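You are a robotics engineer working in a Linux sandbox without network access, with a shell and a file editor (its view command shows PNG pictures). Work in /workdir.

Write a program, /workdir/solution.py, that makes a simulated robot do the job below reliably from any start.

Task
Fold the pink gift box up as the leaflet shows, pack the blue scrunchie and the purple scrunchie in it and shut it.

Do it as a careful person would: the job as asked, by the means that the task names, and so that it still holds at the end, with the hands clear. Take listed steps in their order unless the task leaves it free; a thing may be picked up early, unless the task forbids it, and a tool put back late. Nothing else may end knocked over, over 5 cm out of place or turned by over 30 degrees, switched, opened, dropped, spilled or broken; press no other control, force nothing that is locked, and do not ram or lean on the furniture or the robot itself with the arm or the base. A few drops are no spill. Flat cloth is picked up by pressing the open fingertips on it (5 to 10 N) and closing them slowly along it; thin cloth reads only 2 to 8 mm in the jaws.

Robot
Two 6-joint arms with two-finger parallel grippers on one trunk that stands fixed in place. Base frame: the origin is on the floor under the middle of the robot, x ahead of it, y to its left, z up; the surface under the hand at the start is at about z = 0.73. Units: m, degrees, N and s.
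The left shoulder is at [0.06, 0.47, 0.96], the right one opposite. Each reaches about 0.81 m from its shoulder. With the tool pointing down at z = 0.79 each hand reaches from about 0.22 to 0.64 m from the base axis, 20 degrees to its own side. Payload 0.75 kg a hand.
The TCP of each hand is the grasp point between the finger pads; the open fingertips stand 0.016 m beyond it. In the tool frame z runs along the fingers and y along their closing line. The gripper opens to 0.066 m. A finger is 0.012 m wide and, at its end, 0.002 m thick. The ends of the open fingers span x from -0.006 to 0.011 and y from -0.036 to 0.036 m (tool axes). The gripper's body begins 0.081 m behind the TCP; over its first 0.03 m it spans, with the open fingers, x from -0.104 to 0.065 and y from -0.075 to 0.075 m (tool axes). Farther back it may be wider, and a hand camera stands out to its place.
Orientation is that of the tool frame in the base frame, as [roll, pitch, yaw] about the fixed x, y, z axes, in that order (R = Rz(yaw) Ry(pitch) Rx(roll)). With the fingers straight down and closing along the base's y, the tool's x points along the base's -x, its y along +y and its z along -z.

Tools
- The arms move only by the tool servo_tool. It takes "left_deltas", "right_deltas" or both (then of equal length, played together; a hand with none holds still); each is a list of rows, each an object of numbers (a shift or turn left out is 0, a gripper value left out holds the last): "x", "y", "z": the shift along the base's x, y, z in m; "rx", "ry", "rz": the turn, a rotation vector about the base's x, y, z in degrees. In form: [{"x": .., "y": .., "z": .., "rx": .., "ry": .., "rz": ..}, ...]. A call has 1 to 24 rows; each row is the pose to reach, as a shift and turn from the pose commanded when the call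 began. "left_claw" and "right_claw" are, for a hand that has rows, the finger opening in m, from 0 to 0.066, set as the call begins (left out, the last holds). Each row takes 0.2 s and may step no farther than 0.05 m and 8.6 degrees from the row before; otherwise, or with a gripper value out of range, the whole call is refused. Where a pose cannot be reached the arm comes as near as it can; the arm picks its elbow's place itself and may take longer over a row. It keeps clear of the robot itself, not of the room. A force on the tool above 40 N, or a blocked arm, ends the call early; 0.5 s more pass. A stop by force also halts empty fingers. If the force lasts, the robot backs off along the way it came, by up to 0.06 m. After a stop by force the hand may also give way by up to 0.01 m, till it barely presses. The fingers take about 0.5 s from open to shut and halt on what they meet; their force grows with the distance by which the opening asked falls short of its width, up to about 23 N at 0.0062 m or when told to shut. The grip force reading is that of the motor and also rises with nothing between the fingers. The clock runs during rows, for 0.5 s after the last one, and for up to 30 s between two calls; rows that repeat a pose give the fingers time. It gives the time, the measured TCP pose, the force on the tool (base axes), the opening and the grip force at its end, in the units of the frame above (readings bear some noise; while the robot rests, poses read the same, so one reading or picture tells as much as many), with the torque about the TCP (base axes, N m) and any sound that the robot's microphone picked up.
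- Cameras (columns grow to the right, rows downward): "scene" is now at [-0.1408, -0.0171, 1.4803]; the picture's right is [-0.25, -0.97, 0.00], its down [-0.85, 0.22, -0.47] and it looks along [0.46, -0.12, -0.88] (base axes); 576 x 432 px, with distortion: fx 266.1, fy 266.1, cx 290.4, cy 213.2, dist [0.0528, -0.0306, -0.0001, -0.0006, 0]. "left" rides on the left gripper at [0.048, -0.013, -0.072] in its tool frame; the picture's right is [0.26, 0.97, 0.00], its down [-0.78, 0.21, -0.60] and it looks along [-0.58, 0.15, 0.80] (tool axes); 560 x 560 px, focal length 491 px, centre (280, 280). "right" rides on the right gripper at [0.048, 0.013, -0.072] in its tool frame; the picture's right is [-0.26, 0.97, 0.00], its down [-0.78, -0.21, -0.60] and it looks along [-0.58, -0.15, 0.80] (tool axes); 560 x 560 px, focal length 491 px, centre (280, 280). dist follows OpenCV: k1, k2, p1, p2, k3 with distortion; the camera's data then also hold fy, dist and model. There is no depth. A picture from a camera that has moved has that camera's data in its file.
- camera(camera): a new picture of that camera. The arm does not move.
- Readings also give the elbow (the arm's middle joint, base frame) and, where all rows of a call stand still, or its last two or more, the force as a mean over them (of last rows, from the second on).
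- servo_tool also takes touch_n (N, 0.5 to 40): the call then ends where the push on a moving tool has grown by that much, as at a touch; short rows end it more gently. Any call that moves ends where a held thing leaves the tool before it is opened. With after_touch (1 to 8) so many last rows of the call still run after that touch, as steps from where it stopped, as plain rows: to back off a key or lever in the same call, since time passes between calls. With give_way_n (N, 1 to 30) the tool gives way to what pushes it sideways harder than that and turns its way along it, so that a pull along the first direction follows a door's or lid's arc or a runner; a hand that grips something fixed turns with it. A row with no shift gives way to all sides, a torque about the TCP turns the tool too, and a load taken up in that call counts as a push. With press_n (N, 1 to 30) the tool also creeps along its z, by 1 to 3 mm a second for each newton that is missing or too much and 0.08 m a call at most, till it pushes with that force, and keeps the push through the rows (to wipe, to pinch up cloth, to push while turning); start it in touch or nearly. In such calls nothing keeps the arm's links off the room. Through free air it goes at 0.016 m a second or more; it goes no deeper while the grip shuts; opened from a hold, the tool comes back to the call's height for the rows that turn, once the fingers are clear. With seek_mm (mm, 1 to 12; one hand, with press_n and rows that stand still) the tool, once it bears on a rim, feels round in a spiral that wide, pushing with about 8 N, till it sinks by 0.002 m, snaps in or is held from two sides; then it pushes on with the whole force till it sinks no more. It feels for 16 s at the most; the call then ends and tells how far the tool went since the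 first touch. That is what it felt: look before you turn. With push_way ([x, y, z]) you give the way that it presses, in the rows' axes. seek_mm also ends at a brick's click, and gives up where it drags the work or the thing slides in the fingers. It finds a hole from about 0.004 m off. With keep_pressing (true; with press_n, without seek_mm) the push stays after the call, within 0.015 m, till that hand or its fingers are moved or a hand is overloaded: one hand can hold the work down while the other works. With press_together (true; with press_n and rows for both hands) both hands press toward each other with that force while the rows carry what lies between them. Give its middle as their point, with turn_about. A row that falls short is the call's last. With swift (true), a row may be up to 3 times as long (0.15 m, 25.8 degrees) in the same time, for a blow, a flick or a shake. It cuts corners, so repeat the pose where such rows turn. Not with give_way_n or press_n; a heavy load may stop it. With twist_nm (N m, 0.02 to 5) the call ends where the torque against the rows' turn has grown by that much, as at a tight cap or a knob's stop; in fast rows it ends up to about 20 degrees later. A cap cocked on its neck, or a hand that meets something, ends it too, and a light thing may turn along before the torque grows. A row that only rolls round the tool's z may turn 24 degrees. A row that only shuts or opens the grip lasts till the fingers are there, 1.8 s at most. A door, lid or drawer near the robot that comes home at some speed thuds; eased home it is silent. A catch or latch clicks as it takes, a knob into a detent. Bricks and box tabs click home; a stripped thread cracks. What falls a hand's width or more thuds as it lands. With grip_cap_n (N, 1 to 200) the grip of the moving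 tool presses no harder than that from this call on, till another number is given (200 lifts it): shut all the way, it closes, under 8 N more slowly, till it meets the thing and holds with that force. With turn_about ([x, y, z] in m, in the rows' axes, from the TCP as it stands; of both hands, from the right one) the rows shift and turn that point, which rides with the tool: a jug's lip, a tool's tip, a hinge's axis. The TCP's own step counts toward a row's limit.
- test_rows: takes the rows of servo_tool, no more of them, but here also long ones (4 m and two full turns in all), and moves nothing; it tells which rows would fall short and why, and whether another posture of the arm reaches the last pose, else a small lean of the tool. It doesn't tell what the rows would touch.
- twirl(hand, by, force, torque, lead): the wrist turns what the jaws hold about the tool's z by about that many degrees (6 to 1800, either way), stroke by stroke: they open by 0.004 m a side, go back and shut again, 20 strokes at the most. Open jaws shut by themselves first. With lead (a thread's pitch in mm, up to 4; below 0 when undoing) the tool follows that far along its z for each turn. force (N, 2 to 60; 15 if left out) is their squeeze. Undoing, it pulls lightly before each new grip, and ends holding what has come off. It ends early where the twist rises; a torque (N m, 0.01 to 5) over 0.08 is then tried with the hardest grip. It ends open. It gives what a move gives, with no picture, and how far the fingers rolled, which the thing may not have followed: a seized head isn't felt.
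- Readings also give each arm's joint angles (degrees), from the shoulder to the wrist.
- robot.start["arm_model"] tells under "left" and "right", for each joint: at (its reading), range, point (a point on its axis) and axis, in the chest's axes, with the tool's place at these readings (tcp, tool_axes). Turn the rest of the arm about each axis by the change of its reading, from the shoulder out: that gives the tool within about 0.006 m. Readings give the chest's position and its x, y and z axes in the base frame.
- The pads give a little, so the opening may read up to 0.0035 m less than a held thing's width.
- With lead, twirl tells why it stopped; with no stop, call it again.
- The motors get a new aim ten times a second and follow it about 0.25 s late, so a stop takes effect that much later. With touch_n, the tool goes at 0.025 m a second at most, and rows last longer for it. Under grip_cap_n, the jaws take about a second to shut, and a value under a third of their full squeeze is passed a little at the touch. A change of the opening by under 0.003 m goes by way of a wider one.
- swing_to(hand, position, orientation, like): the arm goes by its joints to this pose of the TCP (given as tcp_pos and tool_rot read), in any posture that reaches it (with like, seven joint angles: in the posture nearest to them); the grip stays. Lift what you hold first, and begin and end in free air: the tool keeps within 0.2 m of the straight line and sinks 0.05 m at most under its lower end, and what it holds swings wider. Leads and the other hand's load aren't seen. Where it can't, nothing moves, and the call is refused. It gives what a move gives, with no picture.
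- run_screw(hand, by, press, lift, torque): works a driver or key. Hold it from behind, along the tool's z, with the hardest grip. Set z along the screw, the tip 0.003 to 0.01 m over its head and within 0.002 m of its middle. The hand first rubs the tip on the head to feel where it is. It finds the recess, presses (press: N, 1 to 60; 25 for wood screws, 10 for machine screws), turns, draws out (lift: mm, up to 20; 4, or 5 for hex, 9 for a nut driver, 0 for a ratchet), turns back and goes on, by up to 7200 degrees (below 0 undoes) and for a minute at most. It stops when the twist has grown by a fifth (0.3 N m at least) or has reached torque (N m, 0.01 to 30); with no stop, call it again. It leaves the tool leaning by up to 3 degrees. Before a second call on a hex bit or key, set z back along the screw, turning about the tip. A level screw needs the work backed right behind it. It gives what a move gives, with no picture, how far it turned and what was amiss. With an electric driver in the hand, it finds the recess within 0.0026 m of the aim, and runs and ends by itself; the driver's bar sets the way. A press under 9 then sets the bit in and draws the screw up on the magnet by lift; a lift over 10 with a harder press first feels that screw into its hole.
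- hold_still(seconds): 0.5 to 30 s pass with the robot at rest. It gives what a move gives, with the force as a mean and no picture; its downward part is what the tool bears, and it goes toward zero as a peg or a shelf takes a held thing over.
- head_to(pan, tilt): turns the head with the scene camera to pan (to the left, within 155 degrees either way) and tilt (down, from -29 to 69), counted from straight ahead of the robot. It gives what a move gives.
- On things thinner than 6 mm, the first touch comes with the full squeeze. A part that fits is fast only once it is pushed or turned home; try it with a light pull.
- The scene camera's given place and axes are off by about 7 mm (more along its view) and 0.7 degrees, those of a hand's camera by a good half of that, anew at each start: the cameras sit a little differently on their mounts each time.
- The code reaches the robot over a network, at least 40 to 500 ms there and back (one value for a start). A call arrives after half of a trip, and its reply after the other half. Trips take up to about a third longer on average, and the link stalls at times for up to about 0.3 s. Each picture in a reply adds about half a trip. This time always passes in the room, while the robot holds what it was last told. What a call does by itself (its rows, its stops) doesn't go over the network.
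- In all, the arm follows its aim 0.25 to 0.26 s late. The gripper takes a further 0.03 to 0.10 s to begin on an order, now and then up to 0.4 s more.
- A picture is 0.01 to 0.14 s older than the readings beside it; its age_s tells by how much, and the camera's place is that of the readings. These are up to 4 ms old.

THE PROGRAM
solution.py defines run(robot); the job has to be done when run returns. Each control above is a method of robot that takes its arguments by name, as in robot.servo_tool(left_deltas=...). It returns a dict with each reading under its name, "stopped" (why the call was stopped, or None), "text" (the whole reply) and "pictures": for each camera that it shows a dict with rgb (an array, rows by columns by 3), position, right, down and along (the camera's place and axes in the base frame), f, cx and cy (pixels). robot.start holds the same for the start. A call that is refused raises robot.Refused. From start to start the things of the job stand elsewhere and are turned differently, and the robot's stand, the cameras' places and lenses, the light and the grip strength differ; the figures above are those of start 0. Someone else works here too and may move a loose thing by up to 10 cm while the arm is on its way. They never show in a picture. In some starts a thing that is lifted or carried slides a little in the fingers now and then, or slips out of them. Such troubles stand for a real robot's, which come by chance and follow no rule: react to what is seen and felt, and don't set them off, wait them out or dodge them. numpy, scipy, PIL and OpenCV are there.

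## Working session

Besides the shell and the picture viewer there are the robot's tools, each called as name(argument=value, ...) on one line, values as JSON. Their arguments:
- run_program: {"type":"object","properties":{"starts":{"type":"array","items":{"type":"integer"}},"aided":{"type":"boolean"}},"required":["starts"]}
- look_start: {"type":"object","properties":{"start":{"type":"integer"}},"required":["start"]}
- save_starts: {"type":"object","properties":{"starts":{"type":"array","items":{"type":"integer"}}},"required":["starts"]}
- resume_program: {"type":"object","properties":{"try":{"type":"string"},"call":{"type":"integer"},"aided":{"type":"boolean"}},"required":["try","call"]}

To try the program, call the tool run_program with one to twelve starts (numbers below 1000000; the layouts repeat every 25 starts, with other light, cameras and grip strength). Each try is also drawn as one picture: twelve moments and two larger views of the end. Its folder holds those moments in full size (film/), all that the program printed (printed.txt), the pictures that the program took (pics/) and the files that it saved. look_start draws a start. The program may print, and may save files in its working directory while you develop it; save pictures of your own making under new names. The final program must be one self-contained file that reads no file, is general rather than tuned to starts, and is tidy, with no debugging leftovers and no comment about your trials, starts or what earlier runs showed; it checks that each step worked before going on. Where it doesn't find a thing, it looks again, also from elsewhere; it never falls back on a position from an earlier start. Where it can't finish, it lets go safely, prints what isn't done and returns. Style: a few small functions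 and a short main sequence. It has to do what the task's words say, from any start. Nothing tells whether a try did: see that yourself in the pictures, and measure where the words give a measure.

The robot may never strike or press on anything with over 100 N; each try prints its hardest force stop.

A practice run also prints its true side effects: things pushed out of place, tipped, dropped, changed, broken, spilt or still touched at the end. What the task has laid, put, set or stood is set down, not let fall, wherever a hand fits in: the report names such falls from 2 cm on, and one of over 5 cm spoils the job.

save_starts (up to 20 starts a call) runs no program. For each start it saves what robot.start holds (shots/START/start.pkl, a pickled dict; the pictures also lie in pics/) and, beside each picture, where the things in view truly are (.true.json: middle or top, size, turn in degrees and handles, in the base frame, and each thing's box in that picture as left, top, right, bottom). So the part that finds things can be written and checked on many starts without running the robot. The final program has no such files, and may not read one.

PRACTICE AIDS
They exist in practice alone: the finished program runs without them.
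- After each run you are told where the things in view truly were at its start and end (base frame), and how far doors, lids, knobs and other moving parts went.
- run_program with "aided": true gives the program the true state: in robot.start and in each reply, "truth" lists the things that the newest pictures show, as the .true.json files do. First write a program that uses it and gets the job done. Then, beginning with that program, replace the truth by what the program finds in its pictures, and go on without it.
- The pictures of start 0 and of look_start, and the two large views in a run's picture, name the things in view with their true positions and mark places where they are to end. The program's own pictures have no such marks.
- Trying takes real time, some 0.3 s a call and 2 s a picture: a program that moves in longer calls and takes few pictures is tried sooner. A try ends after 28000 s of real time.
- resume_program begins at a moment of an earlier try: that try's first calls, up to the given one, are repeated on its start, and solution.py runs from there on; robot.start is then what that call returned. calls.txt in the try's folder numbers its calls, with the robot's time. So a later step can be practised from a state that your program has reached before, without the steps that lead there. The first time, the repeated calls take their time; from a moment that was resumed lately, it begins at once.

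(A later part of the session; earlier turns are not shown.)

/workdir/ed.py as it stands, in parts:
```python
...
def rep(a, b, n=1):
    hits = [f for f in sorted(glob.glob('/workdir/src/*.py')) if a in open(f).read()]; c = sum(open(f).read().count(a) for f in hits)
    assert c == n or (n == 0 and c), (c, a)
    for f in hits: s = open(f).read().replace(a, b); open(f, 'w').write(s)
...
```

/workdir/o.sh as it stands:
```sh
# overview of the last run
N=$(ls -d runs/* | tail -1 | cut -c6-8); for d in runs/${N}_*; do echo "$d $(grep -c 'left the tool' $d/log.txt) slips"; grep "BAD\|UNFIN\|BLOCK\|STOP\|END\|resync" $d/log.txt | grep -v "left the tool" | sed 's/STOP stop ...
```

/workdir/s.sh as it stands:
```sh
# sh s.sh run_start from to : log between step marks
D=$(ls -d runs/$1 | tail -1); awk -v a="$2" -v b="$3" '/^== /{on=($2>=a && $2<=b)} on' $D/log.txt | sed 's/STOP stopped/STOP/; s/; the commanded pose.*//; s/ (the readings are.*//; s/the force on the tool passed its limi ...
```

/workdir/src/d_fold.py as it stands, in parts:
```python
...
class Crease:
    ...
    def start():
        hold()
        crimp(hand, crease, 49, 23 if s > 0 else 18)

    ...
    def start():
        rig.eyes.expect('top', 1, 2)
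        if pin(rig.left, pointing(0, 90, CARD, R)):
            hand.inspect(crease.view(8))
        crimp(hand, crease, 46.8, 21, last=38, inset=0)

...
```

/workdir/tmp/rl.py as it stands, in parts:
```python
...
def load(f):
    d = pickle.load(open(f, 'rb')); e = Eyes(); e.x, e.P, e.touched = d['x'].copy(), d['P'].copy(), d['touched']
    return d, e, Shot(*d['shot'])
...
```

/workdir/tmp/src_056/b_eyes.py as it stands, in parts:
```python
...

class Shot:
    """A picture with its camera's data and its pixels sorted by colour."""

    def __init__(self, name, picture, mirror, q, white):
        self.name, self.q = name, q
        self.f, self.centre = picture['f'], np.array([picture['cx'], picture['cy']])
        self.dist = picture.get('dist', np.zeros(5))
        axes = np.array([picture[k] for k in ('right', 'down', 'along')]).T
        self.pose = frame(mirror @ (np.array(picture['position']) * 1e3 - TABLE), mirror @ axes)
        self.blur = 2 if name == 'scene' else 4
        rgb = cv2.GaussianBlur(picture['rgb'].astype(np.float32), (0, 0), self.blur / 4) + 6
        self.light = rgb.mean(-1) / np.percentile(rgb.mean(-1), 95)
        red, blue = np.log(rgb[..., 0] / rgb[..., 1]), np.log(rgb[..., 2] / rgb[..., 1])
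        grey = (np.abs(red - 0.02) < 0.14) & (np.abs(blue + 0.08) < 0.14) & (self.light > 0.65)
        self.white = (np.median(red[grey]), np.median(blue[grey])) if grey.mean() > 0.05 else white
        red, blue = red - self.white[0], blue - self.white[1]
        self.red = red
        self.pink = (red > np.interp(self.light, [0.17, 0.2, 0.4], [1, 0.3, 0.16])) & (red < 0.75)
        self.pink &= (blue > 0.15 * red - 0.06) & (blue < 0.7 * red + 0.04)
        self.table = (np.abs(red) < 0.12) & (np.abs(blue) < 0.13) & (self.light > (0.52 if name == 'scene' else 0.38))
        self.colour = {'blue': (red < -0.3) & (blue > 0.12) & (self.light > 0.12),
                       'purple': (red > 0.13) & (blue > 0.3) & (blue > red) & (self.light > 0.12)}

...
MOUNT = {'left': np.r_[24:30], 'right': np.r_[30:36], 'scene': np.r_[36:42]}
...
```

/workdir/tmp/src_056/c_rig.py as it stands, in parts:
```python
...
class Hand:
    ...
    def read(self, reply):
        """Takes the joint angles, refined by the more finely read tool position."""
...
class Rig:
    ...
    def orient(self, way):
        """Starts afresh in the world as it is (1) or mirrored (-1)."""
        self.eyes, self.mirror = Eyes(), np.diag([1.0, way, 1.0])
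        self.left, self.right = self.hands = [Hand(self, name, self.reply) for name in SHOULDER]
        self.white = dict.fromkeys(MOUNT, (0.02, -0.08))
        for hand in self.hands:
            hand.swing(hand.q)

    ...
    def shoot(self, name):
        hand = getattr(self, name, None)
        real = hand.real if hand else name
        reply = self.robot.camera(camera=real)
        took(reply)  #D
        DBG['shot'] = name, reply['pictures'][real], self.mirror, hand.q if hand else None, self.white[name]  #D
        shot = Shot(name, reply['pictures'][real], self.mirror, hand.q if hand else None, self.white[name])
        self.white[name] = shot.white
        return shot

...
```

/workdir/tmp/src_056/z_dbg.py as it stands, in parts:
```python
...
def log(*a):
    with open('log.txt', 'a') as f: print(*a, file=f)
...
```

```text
truly, at the start (base frame, m): pink gift box middle [0.433, -0.084, 0.731], turned 30.0 degrees; blue scrunchie middle [0.326, 0.331, 0.739], turned -96.0 degrees; pink gift box inside top [0.433, -0.083, 0.733], turned 30.0 degrees; purple scrunchie middle [0.563, -0.293, 0.739], turned -179.0 degrees; pink gift box left front ear middle [0.382, -0.218, 0.731], turned to -0.0 degrees (shut 90.0, open 0.0); pink gift box left side middle [0.337, -0.139, 0.731], turned to -0.0 degrees (shut 90.0, open 0.0); pink gift box front wall middle [0.478, -0.161, 0.731], turned to -0.0 degrees (shut 90.0, open 0.0); pink gift box wall top middle [0.491, -0.186, 0.731], turned to -0.0 degrees (shut 90.0, open 0.0); pink gift box inner wall middle [0.505, -0.209, 0.731], turned to -0.0 degrees (shut 90.0, open 0.0); pink gift box lid flap middle [0.309, 0.134, 0.731], turned to -0.0 degrees (shut 90.0, open 0.0); pink gift box left back ear middle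 [0.293, -0.063, 0.731], turned to 0.0 degrees (shut 90.0, open 0.0); pink gift box lid middle [0.348, 0.065, 0.731], turned to -0.0 degrees (shut 90.0, open 0.0); pink gift box right lid wing middle [0.434, 0.117, 0.731], turned to 0.0 degrees (shut 90.0, open 0.0); pink gift box back wall middle [0.389, -0.007, 0.731], turned to -0.0 degrees (shut 90.0, open 0.0); pink gift box left lid wing middle [0.26, 0.018, 0.731], turned to 0.0 degrees (shut 90.0, open 0.0); pink gift box right front ear middle [0.575, -0.107, 0.731], turned to -0.0 degrees (shut 90.0, open 0.0)
truly, at the end (base frame, m): blue shorts middle [0.401, 0.571, 0.748], its own corners (two of the hem, then the upper outer ends) [[0.413, 0.688, 0.76], [0.401, 0.54, 0.731], [0.39, 0.614, 0.732], [0.453, 0.642, 0.766]], the middle of its top edge [0.447, 0.664, 0.732], 30% lying open; pink gift box wall top middle [0.371, -0.107, 0.781], turned to 80.5 degrees (shut 90.0, open 0.0); pink gift box inner wall middle [0.371, -0.103, 0.757], turned to 98.5 degrees (shut 90.0, open 0.0); pink gift box lid flap middle [0.371, -0.099, 0.762], turned to 87.8 degrees (shut 90.0, open 0.0); pink gift box left side middle [0.283, -0.048, 0.756], turned to 89.9 degrees (shut 90.0, open 0.0); pink gift box left lid wing middle [0.289, -0.044, 0.763], turned to 93.5 degrees (shut 90.0, open 0.0); pink gift box lid middle [0.369, -0.039, 0.781], turned to 91.8 degrees (shut 90.0, open 0.0); pink gift box right lid wing middle [0.45, -0.04, 0.763], turned to 93.7 degrees (shut 90.0, open 0.0); pink gift box back wall middle [0.368, 0.019, 0.756], turned to 87.5 degrees (shut 90.0, open 0.0); folded blue shorts middle [0.649, 0.573, 0.753], turned -89.0 degrees; folded blue shorts middle [0.638, 0.562, 0.737], turned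 -91.0 degrees
truly, parts that move: pink gift box left front ear turns from 90 (shut) to 0 (open) degrees: -0 at the start, -74.5 to 172 on the way, 89.6 at the end; pink gift box left side turns from 90 (shut) to 0 (open) degrees: -0 at the start, -0 to 160.6 on the way, 89.9 at the end; pink gift box front wall turns from 90 (shut) to 0 (open) degrees: -0 at the start, -0.2 to 90.7 on the way, 89.5 at the end; pink gift box wall top turns from 90 (shut) to 0 (open) degrees: -0 at the start, -0.1 to 82.4 on the way, 80.5 at the end; pink gift box inner wall turns from 90 (shut) to 0 (open) degrees: -0 at the start, -0 to 154.8 on the way, 98.5 at the end; pink gift box lid flap turns from 90 (shut) to 0 (open) degrees: -0 at the start, -0 to 144.5 on the way, 87.8 at the end; pink gift box left back ear turns from 90 (shut) to 0 (open) degrees: 0 at the start, -76.8 to 172 on the way, 90.7 at the end; pink gift box lid turns from 90 (shut) to 0 (open) degrees: -0 at the start, -0.2 to 92.6 on the way, 91.8 at the end

start 95: the program ran to its end; ended at 1103 s after 593 calls; force stops 0; side effects: none; picture: runs/060_start95/film.png
truly, at the start (base frame, m): pink gift box middle [0.395, 0.099, 0.731], turned -176.0 degrees; blue scrunchie middle [0.39, 0.346, 0.739], turned -11.0 degrees; pink gift box inside top [0.395, 0.097, 0.733], turned -176.0 degrees; purple scrunchie middle [0.333, -0.274, 0.739], turned 178.0 degrees; pink gift box inner wall middle [0.386, 0.243, 0.731], turned to -0.0 degrees (shut 90.0, open 0.0); pink gift box left front ear middle [0.5, 0.196, 0.731], turned to -0.0 degrees (shut 90.0, open 0.0); pink gift box right lid wing middle [0.307, -0.082, 0.731], turned to 0.0 degrees (shut 90.0, open 0.0); pink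 gift box wall top middle [0.387, 0.215, 0.731], turned to -0.0 degrees (shut 90.0, open 0.0); pink gift box lid middle [0.407, -0.073, 0.731], turned to -0.0 degrees (shut 90.0, open 0.0); pink gift box front wall middle [0.389, 0.188, 0.731], turned to -0.0 degrees (shut 90.0, open 0.0); pink gift box right back ear middle [0.29, 0.004, 0.731], turned to 0.0 degrees (shut 90.0, open 0.0); pink gift box back wall middle [0.401, 0.011, 0.731], turned to -0.0 degrees (shut 90.0, open 0.0); pink gift box lid flap middle [0.412, -0.152, 0.731], turned to 0.0 degrees (shut 90.0, open 0.0); pink gift box left lid wing middle [0.507, -0.069, 0.731], turned to 0.0 degrees (shut 90.0, open 0.0); pink gift box left side middle [0.506, 0.106, 0.731], turned to -0.0 degrees (shut 90.0, open 0.0); pink gift box right side middle [0.284, 0.092, 0.731], turned to -0.0 degrees (shut 90.0, open 0.0)
truly, at the end (base frame, m): pink gift box middle [0.369, 0.045, 0.731], turned 180.0 degrees; blue shorts middle [0.351, 0.621, 0.748], its own corners (two of the hem, then the upper outer ends) [[0.363, 0.738, 0.76], [0.352, 0.59, 0.731], [0.34, 0.664, 0.732], [0.403, 0.692, 0.766]], the middle of its top edge [0.397, 0.714, 0.732], 30% lying open; pink gift box wall top middle [0.369, 0.106, 0.781], turned to 80.2 degrees (shut 90.0, open 0.0); pink gift box right front ear middle [0.312, 0.106, 0.756], turned to 89.6 degrees (shut 90.0, open 0.0); pink gift box front wall middle [0.369, 0.109, 0.756], turned to 89.5 degrees (shut 90.0, open 0.0); pink gift box inner wall middle [0.369, 0.102, 0.758], turned to 98.9 degrees (shut 90.0, open 0.0); pink gift box lid flap middle [0.369, 0.098, 0.762], turned to 87.7 degrees (shut 90.0, open 0.0); pink gift box right side middle [0.282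, 0.046, 0.756], turned to 89.9 degrees (shut 90.0, open 0.0); pink gift box right lid wing middle [0.288, 0.041, 0.763], turned to 94.5 degrees (shut 90.0, open 0.0); pink gift box lid middle [0.369, 0.038, 0.781], turned to 91.9 degrees (shut 90.0, open 0.0); folded blue shorts middle [0.6, 0.623, 0.753], turned -89.0 degrees; folded blue shorts middle [0.588, 0.612, 0.737], turned -91.0 degrees; pink gift box left side middle [0.455, 0.044, 0.756], turned to 91.4 degrees (shut 90.0, open 0.0); pink gift box back wall middle [0.368, -0.02, 0.756], turned to 87.5 degrees (shut 90.0, open 0.0)
truly, parts that move: pink gift box inner wall turns from 90 (shut) to 0 (open) degrees: -0 at the start, -0 to 152.9 on the way, 98.9 at the end; pink gift box left front ear turns from 90 (shut) to 0 (open) degrees: -0 at the start, -77.7 to 172 on the way, 89.6 at the end; pink gift box right lid wing turns from 90 (shut) to 0 (open) degrees: 0 at the start, 0 to 172 on the way, 94.5 at the end; pink gift box wall top turns from 90 (shut) to 0 (open) degrees: -0 at the start, -0.1 to 82.3 on the way, 80.2 at the end; pink gift box lid turns from 90 (shut) to 0 (open) degrees: -0 at the start, -0.1 to 92.6 on the way, 91.9 at the end; pink gift box front wall turns from 90 (shut) to 0 (open) degrees: -0 at the start, -0.2 to 90.7 on the way, 89.5 at the end; pink gift box right back ear turns from 90 (shut) to 0 (open) degrees: 0 at the start, -77.7 to 172 on the way, 90.9 at the end; pink gift box back wall turns from 90 (shut) to 0 (open) degrees: -0 at the start, -1.1 to 90.7 on the way, 87.5 at the end

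start 97: the program ran to its end; ended at 1047 s after 563 calls; force stops 0; side effects: none; picture: runs/060_start97/film.png
truly, at the start (base frame, m): pink gift box middle [0.405, 0.018, 0.731], turned -19.0 degrees; blue scrunchie middle [0.388, 0.351, 0.739], turned -100.0 degrees; pink gift box inside top [0.406, 0.02, 0.733], turned -19.0 degrees; purple scrunchie middle [0.43, -0.276, 0.739], turned -45.0 degrees; pink gift box left back ear middle [0.328, 0.137, 0.731], turned to 0.0 degrees (shut 90.0, open 0.0); pink gift box left lid wing middle [0.366, 0.216, 0.731], turned to 0.0 degrees (shut 90.0, open 0.0); pink gift box back wall middle [0.433, 0.102, 0.731], turned to -0.0 degrees (shut 90.0, open 0.0); pink gift box lid middle [0.46, 0.181, 0.731], turned to -0.0 degrees (shut 90.0, open 0.0); pink gift box inner wall middle [0.359, -0.118, 0.731], turned to -0.0 degrees (shut 90.0, open 0.0); pink gift box wall top middle [0.368, -0.092, 0.731], turned to -0.0 degrees (shut 90.0, open 0.0); pink gift box front wall middle [0.377, -0.066, 0.731], turned to -0.0 degrees (shut 90.0, open 0.0); pink gift box left side middle [0.3, 0.054, 0.731], turned to -0.0 degrees (shut 90.0, open 0.0); pink gift box lid flap middle [0.485, 0.256, 0.731], turned to 0.0 degrees (shut 90.0, open 0.0); pink gift box left front ear middle [0.271, -0.032, 0.731], turned to -0.0 degrees (shut 90.0, open 0.0); pink gift box right lid wing middle [0.556, 0.152, 0.731], turned to 0.0 degrees (shut 90.0, open 0.0); pink gift box right back ear middle [0.538, 0.066, 0.731], turned to 0.0 degrees (shut 90.0, open 0.0)
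truly, at the end (base frame, m): blue shorts middle [0.401, 0.621, 0.748], its own corners (two of the hem, then the upper outer ends) [[0.413, 0.738, 0.76], [0.401, 0.59, 0.731], [0.39, 0.664, 0.732], [0.453, 0.692, 0.766]], the middle of its top edge [0.447, 0.714, 0.732], 30% lying open; pink gift box wall top middle [0.379, -0.106, 0.781], turned to 78.9 degrees (shut 90.0, open 0.0); pink gift box front wall middle [0.379, -0.109, 0.756], turned to 89.5 degrees (shut 90.0, open 0.0); pink gift box inner wall middle [0.379, -0.102, 0.758], turned to 100.1 degrees (shut 90.0, open 0.0); pink gift box lid flap middle [0.379, -0.098, 0.762], turned to 87.9 degrees (shut 90.0, open 0.0); pink gift box left side middle [0.293, -0.044, 0.756], turned to 89.9 degrees (shut 90.0, open 0.0); pink gift box left lid wing middle [0.299, -0.04, 0.763], turned to 94.1 degrees (shut 90.0, open 0.0); pink gift box lid middle [0.38, -0.038, 0.781], turned to 91.7 degrees (shut 90.0, open 0.0); pink gift box right lid wing middle [0.46, -0.042, 0.763], turned to 94.0 degrees (shut 90.0, open 0.0); pink gift box back wall middle [0.38, 0.02, 0.756], turned to 87.5 degrees (shut 90.0, open 0.0); pink gift box right side middle [0.466, -0.046, 0.756], turned to 91.4 degrees (shut 90.0, open 0.0)
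truly, parts that move: pink gift box left back ear turns from 90 (shut) to 0 (open) degrees: 0 at the start, -78 to 172 on the way, 90.8 at the end; pink gift box left lid wing turns from 90 (shut) to 0 (open) degrees: 0 at the start, 0 to 172 on the way, 94.1 at the end; pink gift box back wall turns from 90 (shut) to 0 (open) degrees: -0 at the start, -1 to 90.7 on the way, 87.5 at the end; pink gift box lid turns from 90 (shut) to 0 (open) degrees: -0 at the start, -0.1 to 92.6 on the way, 91.7 at the end; pink gift box inner wall turns from 90 (shut) to 0 (open) degrees: -0 at the start, -0 to 154.9 on the way, 100.1 at the end; pink gift box wall top turns from 90 (shut) to 0 (open) degrees: -0 at the start, -0.1 to 81.7 on the way, 78.9 at the end; pink gift box front wall turns from 90 (shut) to 0 (open) degrees: -0 at the start, -0.3 to 90.7 on the way, 89.5 at the end; pink gift box left side turns from 90 (shut) to 0 (open) degrees: -0 at the start, -0 to 161 on the way, 89.9 at the end

start 99: the program ran to its end; ended at 1145 s after 631 calls; force stops 0; side effects: none; picture: runs/060_start99/film.png
truly, at the start (base frame, m): pink gift box middle [0.398, 0.094, 0.731], turned -172.0 degrees; blue scrunchie middle [0.393, 0.399, 0.739], turned -21.0 degrees; pink gift box inside top [0.399, 0.092, 0.733], turned -172.0 degrees; purple scrunchie middle [0.378, -0.23, 0.739], turned -110.0 degrees; pink gift box right lid wing middle [0.324, -0.094, 0.731], turned to 0.0 degrees (shut 90.0, open 0.0); pink gift box lid middle [0.423, -0.076, 0.731], turned to -0.0 degrees (shut 90.0, open 0.0); pink gift box right back ear middle [0.301, -0.009, 0.731], turned to 0.0 degrees (shut 90.0, open 0.0); pink gift box back wall middle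 [0.411, 0.006, 0.731], turned to -0.0 degrees (shut 90.0, open 0.0); pink gift box lid flap middle [0.434, -0.154, 0.731], turned to 0.0 degrees (shut 90.0, open 0.0); pink gift box inner wall middle [0.378, 0.237, 0.731], turned to -0.0 degrees (shut 90.0, open 0.0); pink gift box wall top middle [0.382, 0.21, 0.731], turned to -0.0 degrees (shut 90.0, open 0.0); pink gift box right side middle [0.288, 0.078, 0.731], turned to -0.0 degrees (shut 90.0, open 0.0); pink gift box front wall middle [0.386, 0.182, 0.731], turned to -0.0 degrees (shut 90.0, open 0.0); pink gift box left lid wing middle [0.523, -0.065, 0.731], turned to 0.0 degrees (shut 90.0, open 0.0); pink gift box right front ear middle [0.276, 0.167, 0.731], turned to -0.0 degrees (shut 90.0, open 0.0); pink gift box left back ear middle [0.521, 0.023, 0.731], turned to 0.0 degrees (shut 90.0, open 0.0)
truly, at the end (base frame, m): blue shorts middle [0.351, 0.621, 0.748], its own corners (two of the hem, then the upper outer ends) [[0.363, 0.738, 0.76], [0.351, 0.59, 0.731], [0.34, 0.664, 0.732], [0.403, 0.692, 0.766]], the middle of its top edge [0.397, 0.714, 0.732], 30% lying open; pink gift box wall top middle [0.374, 0.11, 0.781], turned to 79.6 degrees (shut 90.0, open 0.0); pink gift box front wall middle [0.374, 0.113, 0.756], turned to 89.5 degrees (shut 90.0, open 0.0); pink gift box inner wall middle [0.374, 0.106, 0.758], turned to 99.5 degrees (shut 90.0, open 0.0); pink gift box lid flap middle [0.375, 0.101, 0.76], turned to 86.9 degrees (shut 90.0, open 0.0); pink gift box right side middle [0.289, 0.047, 0.756], turned to 89.9 degrees (shut 90.0, open 0.0); pink gift box right lid wing middle [0.295, 0.042, 0.762], turned to 94.6 degrees (shut 90.0, open 0.0); pink gift box lid middle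 [0.376, 0.042, 0.78], turned to 92.8 degrees (shut 90.0, open 0.0); folded blue shorts middle [0.599, 0.623, 0.753], turned -89.0 degrees; folded blue shorts middle [0.588, 0.612, 0.737], turned -91.0 degrees; pink gift box left lid wing middle [0.456, 0.046, 0.762], turned to 94.7 degrees (shut 90.0, open 0.0); pink gift box back wall middle [0.377, -0.017, 0.756], turned to 87.6 degrees (shut 90.0, open 0.0); pink gift box left side middle [0.462, 0.051, 0.756], turned to 91.4 degrees (shut 90.0, open 0.0)
truly, parts that move: pink gift box right lid wing turns from 90 (shut) to 0 (open) degrees: 0 at the start, 0 to 172 on the way, 94.6 at the end; pink gift box lid turns from 90 (shut) to 0 (open) degrees: -0 at the start, -0.1 to 92.8 on the way, 92.8 at the end; pink gift box right back ear turns from 90 (shut) to 0 (open) degrees: 0 at the start, -76.7 to 172 on the way, 91.2 at the end; pink gift box back wall turns from 90 (shut) to 0 (open) degrees: -0 at the start, -1.1 to 90.7 on the way, 87.6 at the end; pink gift box lid flap turns from 90 (shut) to 0 (open) degrees: 0 at the start, 0 to 140.1 on the way, 86.9 at the end; pink gift box inner wall turns from 90 (shut) to 0 (open) degrees: -0 at the start, -0 to 154.6 on the way, 99.5 at the end; pink gift box wall top turns from 90 (shut) to 0 (open) degrees: -0 at the start, -0.3 to 81.3 on the way, 79.6 at the end; pink gift box right side turns from 90 (shut) to 0 (open) degrees: -0 at the start, -0 to 160.7 on the way, 89.9 at the end
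```

```bash
cd /workdir; sh o.sh 8; N=$(ls -d runs/* | tail -1 | cut -c6-8); for d in runs/${N}_*; do echo "$d $(awk '/^== /{if(p!="")printf "%d ", $NF-p; p=$NF} /END/{printf "%d", $1-p}' $d/log.txt) | crimps $(grep -c ' crimp' $d/log.txt) raised $(grep -c ' raised' $d/log.txt) eased $(grep -c ' eased' $d/log.txt) held $(grep -c ' held [lr]' $d/log.txt) swept $(grep -c swept $d/log.txt) ear $(grep -c ' ear ' $d/log.txt) shoved $(grep -c shoved $d/log.txt) drags $(grep -c '^drag' $d/log.txt) lifted $(grep -c lifted $d/log.txt) over $(grep -c ' over ' $d/log.txt)"; done
```

```text
runs/060_start78 0 slips
16 BADLOOK r [0 0 0] jump [0 0 0] sd29.9 [380 -124 12] err[-7 6 1] 
19 BADLOOK r [0 0 0] jump [0 0 0] sd29.7 [380 -124 12] err[-7 6 1] 
22 BADLOOK r [0 0 0] jump [0 0 0] sd29.3 [380 -124 11] err[-7 6 0] 
25 BADLOOK r [0 0 0] jump [0 0 0] sd29.1 [380 -124 11] err[-7 6 0] 
UNFINISHED Unfinished('the box could not be made out') finding the blank
31 END 
runs/060_start82 3 slips
331 STOP in row 1 (left hand): force at 40 N
661 END 
runs/060_start83 1 slips
602 END 
runs/060_start84 1 slips
578 END 
runs/060_start85 3 slips
611 END 
runs/060_start86 2 slips
resync left False [ 3.5 -3.3  4.8 -0.7 -0.2  0.2]
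569 END 
runs/060_start88 1 slips
389 BADLOOK l [26 17 0] jump [0 -0 0] sd31.7 [399 -47 0] err[-3 -2 0] nw:92/94 fbe:87/97 nw=94
559 END 
runs/060_start90 1 slips
420 BADLOOK l [25 19 0] jump [0 -0 -0] sd31.7 [400 -44 0] err[-4 -2 0] nbe:86/96 nw:92/95 fbe:88/96 nw=95
590 END 
runs/060_start93 4 slips
579 END 
runs/060_start95 1 slips
593 END 
runs/060_start97 0 slips
563 END 
runs/060_start99 1 slips
631 END 
runs/060_start78 29 | crimps 0 raised 0 eased 0 held 0 swept 0 ear 0 shoved 0 drags 0 lifted 0 over 0
runs/060_start82 21 20 85 87 65 85 95 77 24 48 52 | crimps 9 raised 1 eased 1 held 3 swept 4 ear 4 shoved 2 drags 6 lifted 3 over 1
runs/060_start83 21 2 85 87 47 62 91 93 23 48 41 | crimps 10 raised 1 eased 0 held 2 swept 4 ear 4 shoved 2 drags 4 lifted 2 over 1
runs/060_start84 21 2 85 87 47 63 95 52 24 48 52 | crimps 6 raised 1 eased 1 held 2 swept 4 ear 4 shoved 2 drags 6 lifted 2 over 1
runs/060_start85 21 38 98 87 47 69 84 53 23 48 41 | crimps 6 raised 1 eased 0 held 2 swept 4 ear 4 shoved 2 drags 5 lifted 4 over 1
runs/060_start86 21 2 92 89 51 63 84 53 23 48 41 | crimps 7 raised 1 eased 1 held 2 swept 4 ear 4 shoved 2 drags 4 lifted 2 over 1
runs/060_start88 21 2 85 87 47 63 87 53 23 48 41 | crimps 6 raised 1 eased 1 held 2 swept 4 ear 4 shoved 2 drags 4 lifted 2 over 1
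runs/060_start90 21 2 116 87 47 63 87 53 23 48 41 | crimps 6 raised 1 eased 1 held 2 swept 4 ear 4 shoved 2 drags 7 lifted 2 over 1
runs/060_start93 21 2 85 87 47 75 95 53 23 48 41 | crimps 6 raised 1 eased 1 held 2 swept 4 ear 4 shoved 2 drags 5 lifted 2 over 1
runs/060_start95 26 20 85 87 47 63 84 67 23 48 41 | crimps 8 raised 1 eased 1 held 2 swept 4 ear 4 shoved 2 drags 4 lifted 3 over 1
runs/060_start97 21 2 85 87 47 59 95 53 23 48 41 | crimps 6 raised 1 eased 1 held 2 swept 4 ear 4 shoved 2 drags 5 lifted 2 over 1
runs/060_start99 26 20 102 87 64 63 95 60 23 48 41 | crimps 9 raised 1 eased 1 held 2 swept 4 ear 4 shoved 2 drags 5 lifted 3 over 1
```

```bash
cd /workdir; cp -r src tmp/src_060; cat runs/060_start78/log.txt | cut -c1-150 | head -14; cat > tmp/cls.py <<'E'
import sys, pickle, glob
exec(open('src/a_base.py').read() + open('src/b_eyes.py').read())
from PIL import Image
out = []
for f in sys.argv[1:]:
    d = pickle.load(open(f, 'rb')); s = Shot(*d['shot']); rgb = d['shot'][1]['rgb']
    m = np.zeros_like(rgb); m[s.pink] = (255, 100, 150); m[s.table] = (200, 200, 200)
    print(f, s.name, 'white', np.round(s.white, 3), 'prior', np.round(d['shot'][4], 3), 'pink %.2f table %.2f' % (s.pink.mean(), s.table.mean()))
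    out.append(np.vstack([cv2.resize(rgb, (400, 400)), cv2.resize(m, (400, 400))]))
Image.fromarray(np.hstack(out)).save('tmp/m.png')
E
ls runs/060_start78/look*; python3 tmp/cls.py runs/060_start78/look005.pkl runs/060_start78/look007.pkl runs/060_start78/look016.pkl runs/060_start78/look022.pkl
```

```text
== 0 finding the blank call 2
search True (353, 0, 0) [ 381.2 -116.9   11.2]
edge 220.0 {'left': np.int64(636), 'right': np.int64(432)}
7 look l [107 0 4] jump [0 21 -6] sd3.8 [381 -123 11] err[-6 7 0] 
9 look l [178 0 2] jump [1 1 1] sd2.9 [379 -124 12] err[-8 6 1] 
11 look l [118 0 0] jump [-0 -0 1] sd2.2 [380 -125 12] err[-7 5 1] 
13 look l [86 0 0] jump [1 0 1] sd2.4 [380 -125 12] err[-7 5 1] 
fingers [-2.9 13.7 -1.9 11.3] [ 0.   0.5  0.   0.   0.   0.5  0.  -1.   1.  -0.5  1.   1.   0.  -0.5  0.   0. ] [ 0.4 -0.4  0.9  0.8  2.7  3.2] [ 1.1 
16 BADLOOK r [0 0 0] jump [0 0 0] sd29.9 [380 -124 12] err[-7 6 1] 
search True (325, 0, 0) [ 379.8 -123.5   11.5]
19 BADLOOK r [0 0 0] jump [0 0 0] sd29.7 [380 -124 12] err[-7 6 1] 
search True (319, 0, 0) [ 379.9 -123.6   11.5]
22 BADLOOK r [0 0 0] jump [0 0 0] sd29.3 [380 -124 11] err[-7 6 0] 
search True (334, 0, 0) [ 379.9 -123.6   11.4]
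runs/060_start78/look005.pkl
runs/060_start78/look007.pkl
runs/060_start78/look009.pkl
runs/060_start78/look011.pkl
runs/060_start78/look013.pkl
runs/060_start78/look016.pkl
runs/060_start78/look017.pkl
runs/060_start78/look019.pkl
runs/060_start78/look020.pkl
runs/060_start78/look022.pkl
runs/060_start78/look023.pkl
runs/060_start78/look025.pkl
runs/060_start78/look026.pkl
runs/060_start78/look005.pkl scene white [-0.036 -0.063] prior [ 0.02 -0.08] pink 0.04 table 0.58
runs/060_start78/look007.pkl left white [ 0.041 -0.067] prior [ 0.02 -0.08] pink 0.55 table 0.29
runs/060_start78/look016.pkl right white [ 0.02 -0.08] prior [ 0.02 -0.08] pink 0.02 table 0.00
runs/060_start78/look022.pkl right white [ 0.02 -0.08] prior [ 0.02 -0.08] pink 0.02 table 0.00
```

View /workdir/tmp/m.png

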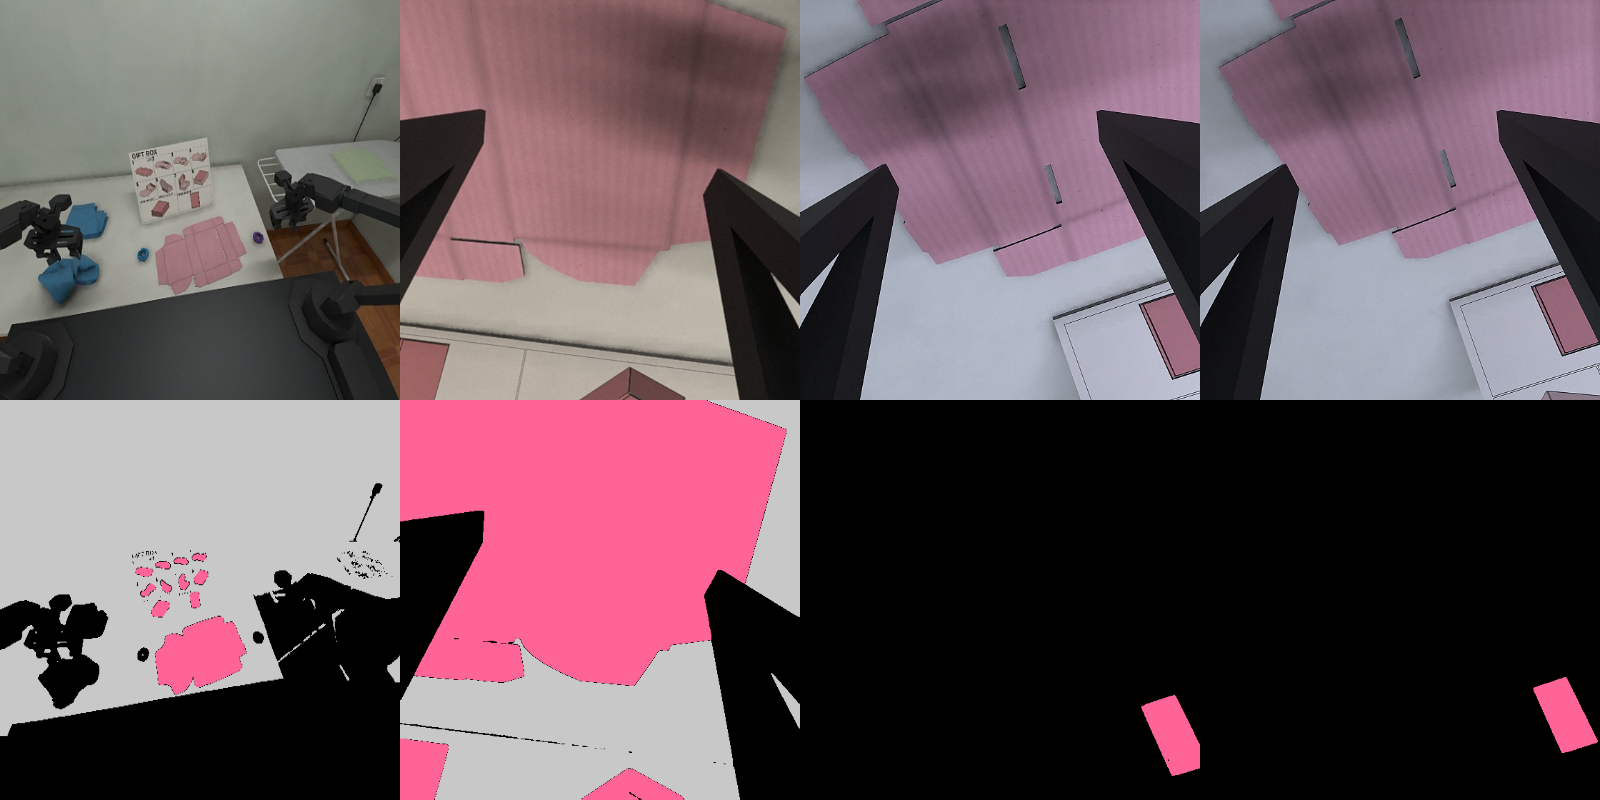

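save_starts(starts=[1000,1001,1002,1003,1004,1005,1006,1007,1008,1009,1010,1011,1012,1013,1014,1015,1016,1017,1018,1019])

```text
shots/1000: start.pkl, pics/000_scene.true.json, pics/000_right.true.json, pics/000_left.true.json
shots/1001: start.pkl, pics/000_scene.true.json, pics/000_right.true.json, pics/000_left.true.json
shots/1002: start.pkl, pics/000_scene.true.json, pics/000_right.true.json, pics/000_left.true.json
shots/1003: start.pkl, pics/000_scene.true.json, pics/000_right.true.json, pics/000_left.true.json
shots/1004: start.pkl, pics/000_scene.true.json, pics/000_right.true.json, pics/000_left.true.json
shots/1005: start.pkl, pics/000_scene.true.json, pics/000_right.true.json, pics/000_left.true.json
shots/1006: start.pkl, pics/000_scene.true.json, pics/000_right.true.json, pics/000_left.true.json
shots/1007: start.pkl, pics/000_scene.true.json, pics/000_right.true.json, pics/000_left.true.json
shots/1008: start.pkl, pics/000_scene.true.json, pics/000_right.true.json, pics/000_left.true.json
shots/1009: start.pkl, pics/000_scene.true.json, pics/000_right.true.json, pics/000_left.true.json
shots/1010: start.pkl, pics/000_scene.true.json, pics/000_right.true.json, pics/000_left.true.json
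shots/1011: start.pkl, pics/000_scene.true.json, pics/000_right.true.json, pics/000_left.true.json
shots/1012: start.pkl, pics/000_scene.true.json, pics/000_right.true.json, pics/000_left.true.json
shots/1013: start.pkl, pics/000_scene.true.json, pics/000_right.true.json, pics/000_left.true.json
shots/1014: start.pkl, pics/000_scene.true.json, pics/000_right.true.json, pics/000_left.true.json
shots/1015: start.pkl, pics/000_scene.true.json, pics/000_right.true.json, pics/000_left.true.json
shots/1016: start.pkl, pics/000_scene.true.json, pics/000_right.true.json, pics/000_left.true.json
shots/1017: start.pkl, pics/000_scene.true.json, pics/000_right.true.json, pics/000_left.true.json
shots/1018: start.pkl, pics/000_scene.true.json, pics/000_right.true.json, pics/000_left.true.json
shots/1019: start.pkl, pics/000_scene.true.json, pics/000_right.true.json, pics/000_left.true.json
```

save_starts(starts=[1020,1021,1022,1023,1024,1025,1026,1027,1028,1029,1030,1031,1032,1033,1034,1035,1036,1037,1038,1039])

```text
shots/1020: start.pkl, pics/000_scene.true.json, pics/000_right.true.json, pics/000_left.true.json
shots/1021: start.pkl, pics/000_scene.true.json, pics/000_right.true.json, pics/000_left.true.json
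shots/1022: start.pkl, pics/000_scene.true.json, pics/000_right.true.json, pics/000_left.true.json
shots/1023: start.pkl, pics/000_scene.true.json, pics/000_right.true.json, pics/000_left.true.json
shots/1024: start.pkl, pics/000_scene.true.json, pics/000_right.true.json, pics/000_left.true.json
shots/1025: start.pkl, pics/000_scene.true.json, pics/000_right.true.json, pics/000_left.true.json
shots/1026: start.pkl, pics/000_scene.true.json, pics/000_right.true.json, pics/000_left.true.json
shots/1027: start.pkl, pics/000_scene.true.json, pics/000_right.true.json, pics/000_left.true.json
shots/1028: start.pkl, pics/000_scene.true.json, pics/000_right.true.json, pics/000_left.true.json
shots/1029: start.pkl, pics/000_scene.true.json, pics/000_right.true.json, pics/000_left.true.json
shots/1030: start.pkl, pics/000_scene.true.json, pics/000_right.true.json, pics/000_left.true.json
shots/1031: start.pkl, pics/000_scene.true.json, pics/000_right.true.json, pics/000_left.true.json
shots/1032: start.pkl, pics/000_scene.true.json, pics/000_right.true.json, pics/000_left.true.json
shots/1033: start.pkl, pics/000_scene.true.json, pics/000_right.true.json, pics/000_left.true.json
shots/1034: start.pkl, pics/000_scene.true.json, pics/000_right.true.json, pics/000_left.true.json
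shots/1035: start.pkl, pics/000_scene.true.json, pics/000_right.true.json, pics/000_left.true.json
shots/1036: start.pkl, pics/000_scene.true.json, pics/000_right.true.json, pics/000_left.true.json
shots/1037: start.pkl, pics/000_scene.true.json, pics/000_right.true.json, pics/000_left.true.json
shots/1038: start.pkl, pics/000_scene.true.json, pics/000_right.true.json, pics/000_left.true.json
shots/1039: start.pkl, pics/000_scene.true.json, pics/000_right.true.json, pics/000_left.true.json
```

save_starts(starts=[1040,1041,1042,1043,1044,1045,1046,1047,1048,1049,1050,1051,1052,1053,1054,1055,1056,1057,1058,1059])

```text
shots/1040: start.pkl, pics/000_scene.true.json, pics/000_right.true.json, pics/000_left.true.json
shots/1041: start.pkl, pics/000_scene.true.json, pics/000_right.true.json, pics/000_left.true.json
shots/1042: start.pkl, pics/000_scene.true.json, pics/000_right.true.json, pics/000_left.true.json
shots/1043: start.pkl, pics/000_scene.true.json, pics/000_right.true.json, pics/000_left.true.json
shots/1044: start.pkl, pics/000_scene.true.json, pics/000_right.true.json, pics/000_left.true.json
shots/1045: start.pkl, pics/000_scene.true.json, pics/000_right.true.json, pics/000_left.true.json
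shots/1046: start.pkl, pics/000_scene.true.json, pics/000_right.true.json, pics/000_left.true.json
shots/1047: start.pkl, pics/000_scene.true.json, pics/000_right.true.json, pics/000_left.true.json
shots/1048: start.pkl, pics/000_scene.true.json, pics/000_right.true.json, pics/000_left.true.json
shots/1049: start.pkl, pics/000_scene.true.json, pics/000_right.true.json, pics/000_left.true.json
shots/1050: start.pkl, pics/000_scene.true.json, pics/000_right.true.json, pics/000_left.true.json
shots/1051: start.pkl, pics/000_scene.true.json, pics/000_right.true.json, pics/000_left.true.json
shots/1052: start.pkl, pics/000_scene.true.json, pics/000_right.true.json, pics/000_left.true.json
shots/1053: start.pkl, pics/000_scene.true.json, pics/000_right.true.json, pics/000_left.true.json
shots/1054: start.pkl, pics/000_scene.true.json, pics/000_right.true.json, pics/000_left.true.json
shots/1055: start.pkl, pics/000_scene.true.json, pics/000_right.true.json, pics/000_left.true.json
shots/1056: start.pkl, pics/000_scene.true.json, pics/000_right.true.json, pics/000_left.true.json
shots/1057: start.pkl, pics/000_scene.true.json, pics/000_right.true.json, pics/000_left.true.json
shots/1058: start.pkl, pics/000_scene.true.json, pics/000_right.true.json, pics/000_left.true.json
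shots/1059: start.pkl, pics/000_scene.true.json, pics/000_right.true.json, pics/000_left.true.json
```

```bash
cd /workdir; ls shots | wc -l; cat > tmp/cast.py <<'E'
import pickle, glob, numpy as np, cv2
np.set_printoptions(precision=2, suppress=True, linewidth=200)
def chroma(rgb):
    rgb = cv2.GaussianBlur(rgb.astype(np.float32), (0, 0), 1) + 6
    return np.log(rgb[..., 0] / rgb[..., 1]), np.log(rgb[..., 2] / rgb[..., 1]), rgb.mean(-1) / np.percentile(rgb.mean(-1), 95), np.percentile(rgb.mean(-1), 95)
rows = []
for f in sorted(glob.glob('shots/*/start.pkl')):
    s = pickle.load(open(f, 'rb'))
    for n, p in s['pictures'].items():
        r, b, l, top = chroma(p['rgb']); m = (l > 0.7) & (r < 0.25) & (r > -0.3)
        w = np.array([np.median(r[m]), np.median(b[m])])
        pk = (r - w[0] > 0.18) & (r - w[0] < 0.75) & (l > 0.55) & (b - w[1] > -0.02)
        rows.append((f.split('/')[1], n, *w, top, m.mean(), *( (np.median(r[pk]) - w[0], np.median(b[pk]) - w[1]) if pk.mean() > 0.01 else (np.nan, np.nan))))
for n in ('scene', 'left', 'right'):
    A = np.array([r[2:] for r in rows if r[1] == n]); print(n, len(A)); print(np.nanpercentile(A, [0, 5, 50, 95, 100], axis=0))
print([(r[0], r[1], round(r[2], 2), round(r[3], 2)) for r in rows if abs(r[2] - .02) > .11 or abs(r[3] + .08) > .13])
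E
python3 tmp/cast.py
```

```text
85
scene 85
[[ -0.1   -0.19 154.84   0.21   0.28   0.08]
 [ -0.05  -0.13 157.69   0.24   0.28   0.08]
 [  0.    -0.09 185.57   0.38   0.31   0.09]
 [  0.05  -0.03 219.02   0.51   0.33   0.1 ]
 [  0.13  -0.02 233.94   0.59   0.34   0.11]]
left 85
[[ -0.04  -0.15 151.28   0.43   0.28   0.08]
 [ -0.03  -0.14 158.65   0.46   0.28   0.09]
 [  0.02  -0.09 181.09   0.58   0.3    0.1 ]
 [  0.06  -0.04 225.1    0.7    0.31   0.1 ]
 [  0.1   -0.03 235.14   0.74   0.31   0.11]]
right 85
[[ -0.06  -0.17 131.39   0.     0.27   0.07]
 [ -0.03  -0.14 151.13   0.36   0.28   0.08]
 [  0.03  -0.09 179.17   0.52   0.29   0.09]
 [  0.09  -0.04 219.67   0.64   0.31   0.1 ]
 [  0.11  -0.01 234.63   0.67   0.35   0.1 ]]
[('1040', 'scene', np.float32(-0.1), np.float32(-0.02))]
numpy/_core/fromnumeric.py:3860: RuntimeWarning: Mean of empty slice.
  return _methods._mean(a, axis=axis, dtype=dtype,
numpy/_core/_methods.py:144: RuntimeWarning: invalid value encountered in divide
  ret = ret.dtype.type(ret / rcount)
```

```bash
cd /workdir; cat > tmp/e2.py <<'E'
from ed import *
rep('''        grey = (np.abs(red - 0.02) < 0.14) & (np.abs(blue + 0.08) < 0.14) & (self.light > 0.65)
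        self.white = (np.median(red[grey]), np.median(blue[grey])) if grey.mean() > 0.05 else white
''', '''        self.white = table_tint(np.dstack([red, blue])[self.light > 0.65], white)
''')
rep('''class Shot:
''', '''def table_tint(tints, usual):
    """The table's tint among those of the bright pixels: near the camera's usual one, else the least red."""
    if usual is None:
        pale = tints[norm(tints, axis=1) < 0.5]
        usual = np.median(pale[pale[:, 0] < np.percentile(pale[:, 0], 10) + 0.12], axis=0)
    grey = (np.abs(tints - usual) < 0.14).all(1)
    return np.median(tints[grey], axis=0) if grey.mean() > 0.08 else usual


class Shot:
''')
rep("        self.white = dict.fromkeys(MOUNT, (0.02, -0.08))\n", "        self.white = {}\n")
rep("hand.q if hand else None, self.white[name]  #D", "hand.q if hand else None, self.white.get(name)  #D")
rep('''hand.q if hand else None, self.white[name])
        self.white[name] = shot.white
''', '''hand.q if hand else None, self.white.get(name))
        self.white.setdefault(name, shot.white)
''')
E
PYTHONPATH=. python3 tmp/e2.py; cat > tmp/wt.py <<'E'
import sys, pickle, glob
exec(open('src/a_base.py').read() + open('src/b_eyes.py').read())
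for d in sorted(glob.glob('runs/060_*') + glob.glob('runs/056_*')):
    W, dev, old = {}, {}, 0; F = sorted(glob.glob(d + '/look*.pkl'))
    for f in F[:9] + F[9::3]:
        a = pickle.load(open(f, 'rb'))['shot']; s = Shot(*a[:4], W.get(a[0])); W.setdefault(a[0], s.white)
        dev[a[0]] = max(dev.get(a[0], 0), np.abs(s.white - W[a[0]]).max())
        if f not in F[:9]: old = max(old, np.abs(s.white - a[4]).max())
    print(d[5:], {k[0]: (np.round(v, 2).tolist(), round(float(dev[k]), 3)) for k, v in W.items()}, round(float(old), 3)) if d[-2:] in ('78', '56', '82', '99') or max(dev.values()) > .035 or old > .035 else None
E
python3 tmp/wt.py 2>&1 | sed 's/0000[0-9]*//g; s/9999[0-9]*//g'; sh s.sh 060_start82 4 5 | cut -c1-120 | grep -v "felt\| down" | head -60
```

```text
056_start56 {'s': ([-0.00, -0.07], 0.0), 'l': ([0.07, -0.12], 0.017), 'r': ([0.02, -0.09], 0.013)} 0.007
060_start78 {'s': ([-0.03, -0.05], 0.0), 'l': ([0.03, -0.07], 0.009), 'r': ([-0.02, 0.07], 0.0)} 0.157
060_start82 {'s': ([-0.03, -0.09], 0.0), 'l': ([-0.00, -0.05], 0.008), 'r': ([-0.02, -0.07], 0.015)} 0.01
060_start99 {'s': ([0.05, -0.1], 0.001), 'l': ([0.02, -0.07], 0.009), 'r': ([0.05, -0.07], 0.006)} 0.007
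== 4 the inner wall call 215
219 look r [56 0 0] j[0 -1 -0] [380 -39 -0] err[3 0 -0] inner:0/0 nbe:86/94 
223 pin l[-1 1 -2] w0.0 F11 
225 look r [56 0 0] j[-0 -0 0] [381 -38 -0] err[4 1 -0] nbe:86/94 
234  shut r[-1 -2 0] w44.5 F10 
238  crimp 38 r[-1 3 -7] w25.7 F8 inner=5
243 look r [56 0 0] j[0 -1 0] [380 -37 -0] err[3 2 -0] inner:7/5 nbe:86/94 
252  shut r[-1 -1 -0] w44.5 F10 
256  crimp 38 r[-2 -3 -1] w44.2 F22 top=4 inner=42
261 look r [58 0 0] j[-2 -1 -0] [381 -36 0] err[3 2 -1] inner:17/17 nbe:86/94 top=-0 inner=17
267 pin l[-1 -0 -1] w0.0 F11 
270  shoved r[3 -0 5] w0.0 F11 top=8 inner=153
277 pin l[-0 1 -2] w0.0 F12 top=1 inner=79
280 look r [51 1 0] j[0 -1 -0] [380 -36 0] err[2 1 -1] top:18/1 inner:62/79 nbe:86/94 
== 5 the front wall call 280
282 look r [70 2 0] j[1 -0 -0] [380 -36 0] err[2 1 -1] front:0/0 top:17/1 inner:63/79 nbe:86/94 
284 look r [70 2 0] j[0 0 0] [380 -36 0] err[2 1 -1] top:17/1 inner:63/79 nbe:86/94 
292 look r [68 3 0] j[-1 -0 -0] [380 -35 1] err[1 2 -0] front:14/15 top:17/1 inner:63/78 nbe:86/94 front=15
294 look r [72 2 0] j[-0 -0 -0] [380 -35 1] err[1 1 -0] top:17/1 inner:63/78 nbe:86/94 
299  raised r[2 1 2] w66.0 F5 front=90
305 STOP in row 4 (right): left
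306 STOP (right): left
313 STOP in row 4 (right): left
320  eased r[-1 -0 -3] w8.0 F-8 top=56 inner=123
322  held r[-2 -1 -1] w8.0 F-4 
329  ridge r[-1 1 4] w8.5 F-6 l[-1 -2 2] w0.0 F22 top=60 inner=119
330  ridge r[-1 1 4] w8.8 F-8 l[-1 -1 2] w0.0 F26 
331 STOP in row 1 (left): force at 40 N
334  released r[0 2 2] w29.7 F-5 l[-6 15 -30] w0.0 F3 front=88 top=45 inner=107
335  ridge r[0 2 3] w30.0 F-3 l[-10 22 -45] w0.0 F2 top=41 inner=104
336  ridge r[0 2 3] w30.0 F-4 l[-10 24 -49] w0.0 F8 
338  held r[1 3 5] w8.0 F12 front=91 top=58 inner=121
344  ridge r[1 4 5] w8.8 F-1 l[1 0 2] w0.0 F20 top=61 inner=118
345  ridge r[1 4 5] w8.8 F-1 l[1 1 2] w0.0 F25 top=66 inner=114
346  released r[1 4 6] w29.7 F-3 l[1 2 1] w0.0 F21 top=76 inner=83
347  ridge r[2 4 6] w29.7 F-4 l[1 2 0] w0.0 F23 top=81 inner=79
348  ridge r[2 4 6] w29.7 F-2 l[1 3 -0] w0.0 F28 top=84
350  held r[2 3 5] w8.3 F13 top=73 inner=107
356  ridge r[2 3 5] w9.0 F-6 l[1 -0 1] w0.0 F20 
357  ridge r[2 4 5] w9.0 F-7 l[1 1 1] w0.0 F24 top=80 inner=100 CLICK
358  released r[2 4 6] w30.0 F-3 l[1 1 1] w0.0 F23 
365 look r [189 1 2] j[-2 -5 -0] [383 -30 1] err[3 1 -0] front:93/90 nbe:86/93 
```

```bash
cd /workdir; for s in 82 83 95 99; do echo "-- $s"; sh s.sh 060_start$s 2 7 | grep "crimp\|^==" | cut -c1-70 | tr '\n' ';'; echo; done; sh s.sh 060_start84 10 10 | cut -c1-120| tail -8
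```

```text
-- 82
== 2 the sides call 43;64  crimp 33 r[-4 -0 -1] w53.0 F19 ns=42;112  crimp 33 r[2 -6 -4] w41.8 F9 fs=12;== 3 the ears call 128;== 4 the inner wall call 215;238  crimp 38 r[-1 3 -7] w25.7 F8 inner=5;256  crimp 38 r[-2 -3 -1] w44.2 F22 top=4 inner=42;== 5 the front wall call 280;== 6 the wings call 365;398  crimp 31 l[5 6 -1] w45.5 F7 fw=42;445  crimp 31 l[-3 2 -1] w49.8 F20 nw=46;== 7 the flap call 460;492  crimp 33 l[-0 2 -2] w32.8 F18 ;508  crimp 14 l[-1 -3 -2] w41.5 F9 ;516  crimp 24 l[0 2 -3] w34.8 F12 flap=8;
-- 83
== 2 the sides call 25;46  crimp 33 r[-1 -5 -5] w38.9 F10 fs=10;94  crimp 33 r[-1 -2 -5] w39.6 F12 ns=11;== 3 the ears call 110;== 4 the inner wall call 197;220  crimp 38 r[-1 -2 -0] w44.3 F23 inner=38 top=4;== 5 the front wall call 244;== 6 the wings call 306;326  crimp 14 l[-4 1 -3] w42.5 F12 ;335  crimp 31 l[7 8 -1] w46.8 F7 fw=44;382  crimp 31 l[-4 0 -1] w49.3 F19 nw=46;== 7 the flap call 397;428  crimp 24 l[1 1 -2] w34.2 F11 ;445  crimp 24 l[-1 1 -3] w34.9 F15 ;461  crimp 14 l[0 -1 -2] w41.8 F10 ;469  crimp 24 l[-1 2 -3] w34.6 F13 flap=10;
-- 95
== 2 the sides call 48;69  crimp 33 r[-4 -3 -5] w38.6 F9 fs=11;117  crimp 33 r[2 -2 -5] w40.5 F10 ns=13;== 3 the ears call 133;== 4 the inner wall call 220;243  crimp 38 r[-0 -4 -0] w42.8 F24 inner=38 top=3;== 5 the front wall call 267;== 6 the wings call 330;352  crimp 31 l[4 4 -1] w48.5 F7 fw=44;399  crimp 31 l[-2 -0 -1] w50.5 F18 nw=47;== 7 the flap call 414;444  crimp 14 l[1 -4 -2] w41.8 F9 ;451  crimp 14 l[1 3 -1] w40.9 F13 flap=4;460  crimp 33 l[-0 3 -1] w49.4 F18 flap=51;
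-- 99
== 2 the sides call 48;68  crimp 24 r[-6 -3 -5] w40.8 F13 fs=5;86  crimp 33 r[4 -5 -2] w50.8 F8 fs=45;134  crimp 33 r[1 -3 -5] w39.6 F9 ns=11;== 3 the ears call 150;== 4 the inner wall call 237;259  crimp 24 r[1 -1 -3] w25.2 F15 ;277  crimp 38 r[2 -2 0] w44.4 F23 inner=36 top=5;== 5 the front wall call 301;== 6 the wings call 364;397  crimp 31 l[4 5 -1] w47.6 F8 fw=43;444  crimp 31 l[-4 1 -1] w49.2 F20 nw=46;== 7 the flap call 459;489  crimp 14 l[-0 -2 -2] w41.0 F8 ;498  crimp 33 l[-2 1 -4] w34.2 F14 flap=12;
557  tuck l[2 -3 5] w44.2 F6 r[2 -0 1] w0.0 F5 flap=90
558  tuck l[2 -1 5] w44.5 F7 r[3 -0 0] w0.0 F4 lid=62 flap=99
559  tuck l[3 -0 6] w44.7 F9 r[2 -1 -0] w0.0 F4 lid=67
560  tuck l[4 -1 8] w45.0 F10 r[1 -1 -0] w0.0 F4 lid=73
561  tuck l[4 -1 9] w45.5 F11 r[1 -2 -2] w0.0 F3 
567  pressed l[3 -2 3] w43.9 F4 r[-1 -2 -6] w0.0 F7 lid=94 flap=86
574 look r [127 0 0] j[1 1 1] [383 -38 -1] err[-3 5 -0] back:88/88 lid:92/94 back=88 nbe=91
578 END 
```

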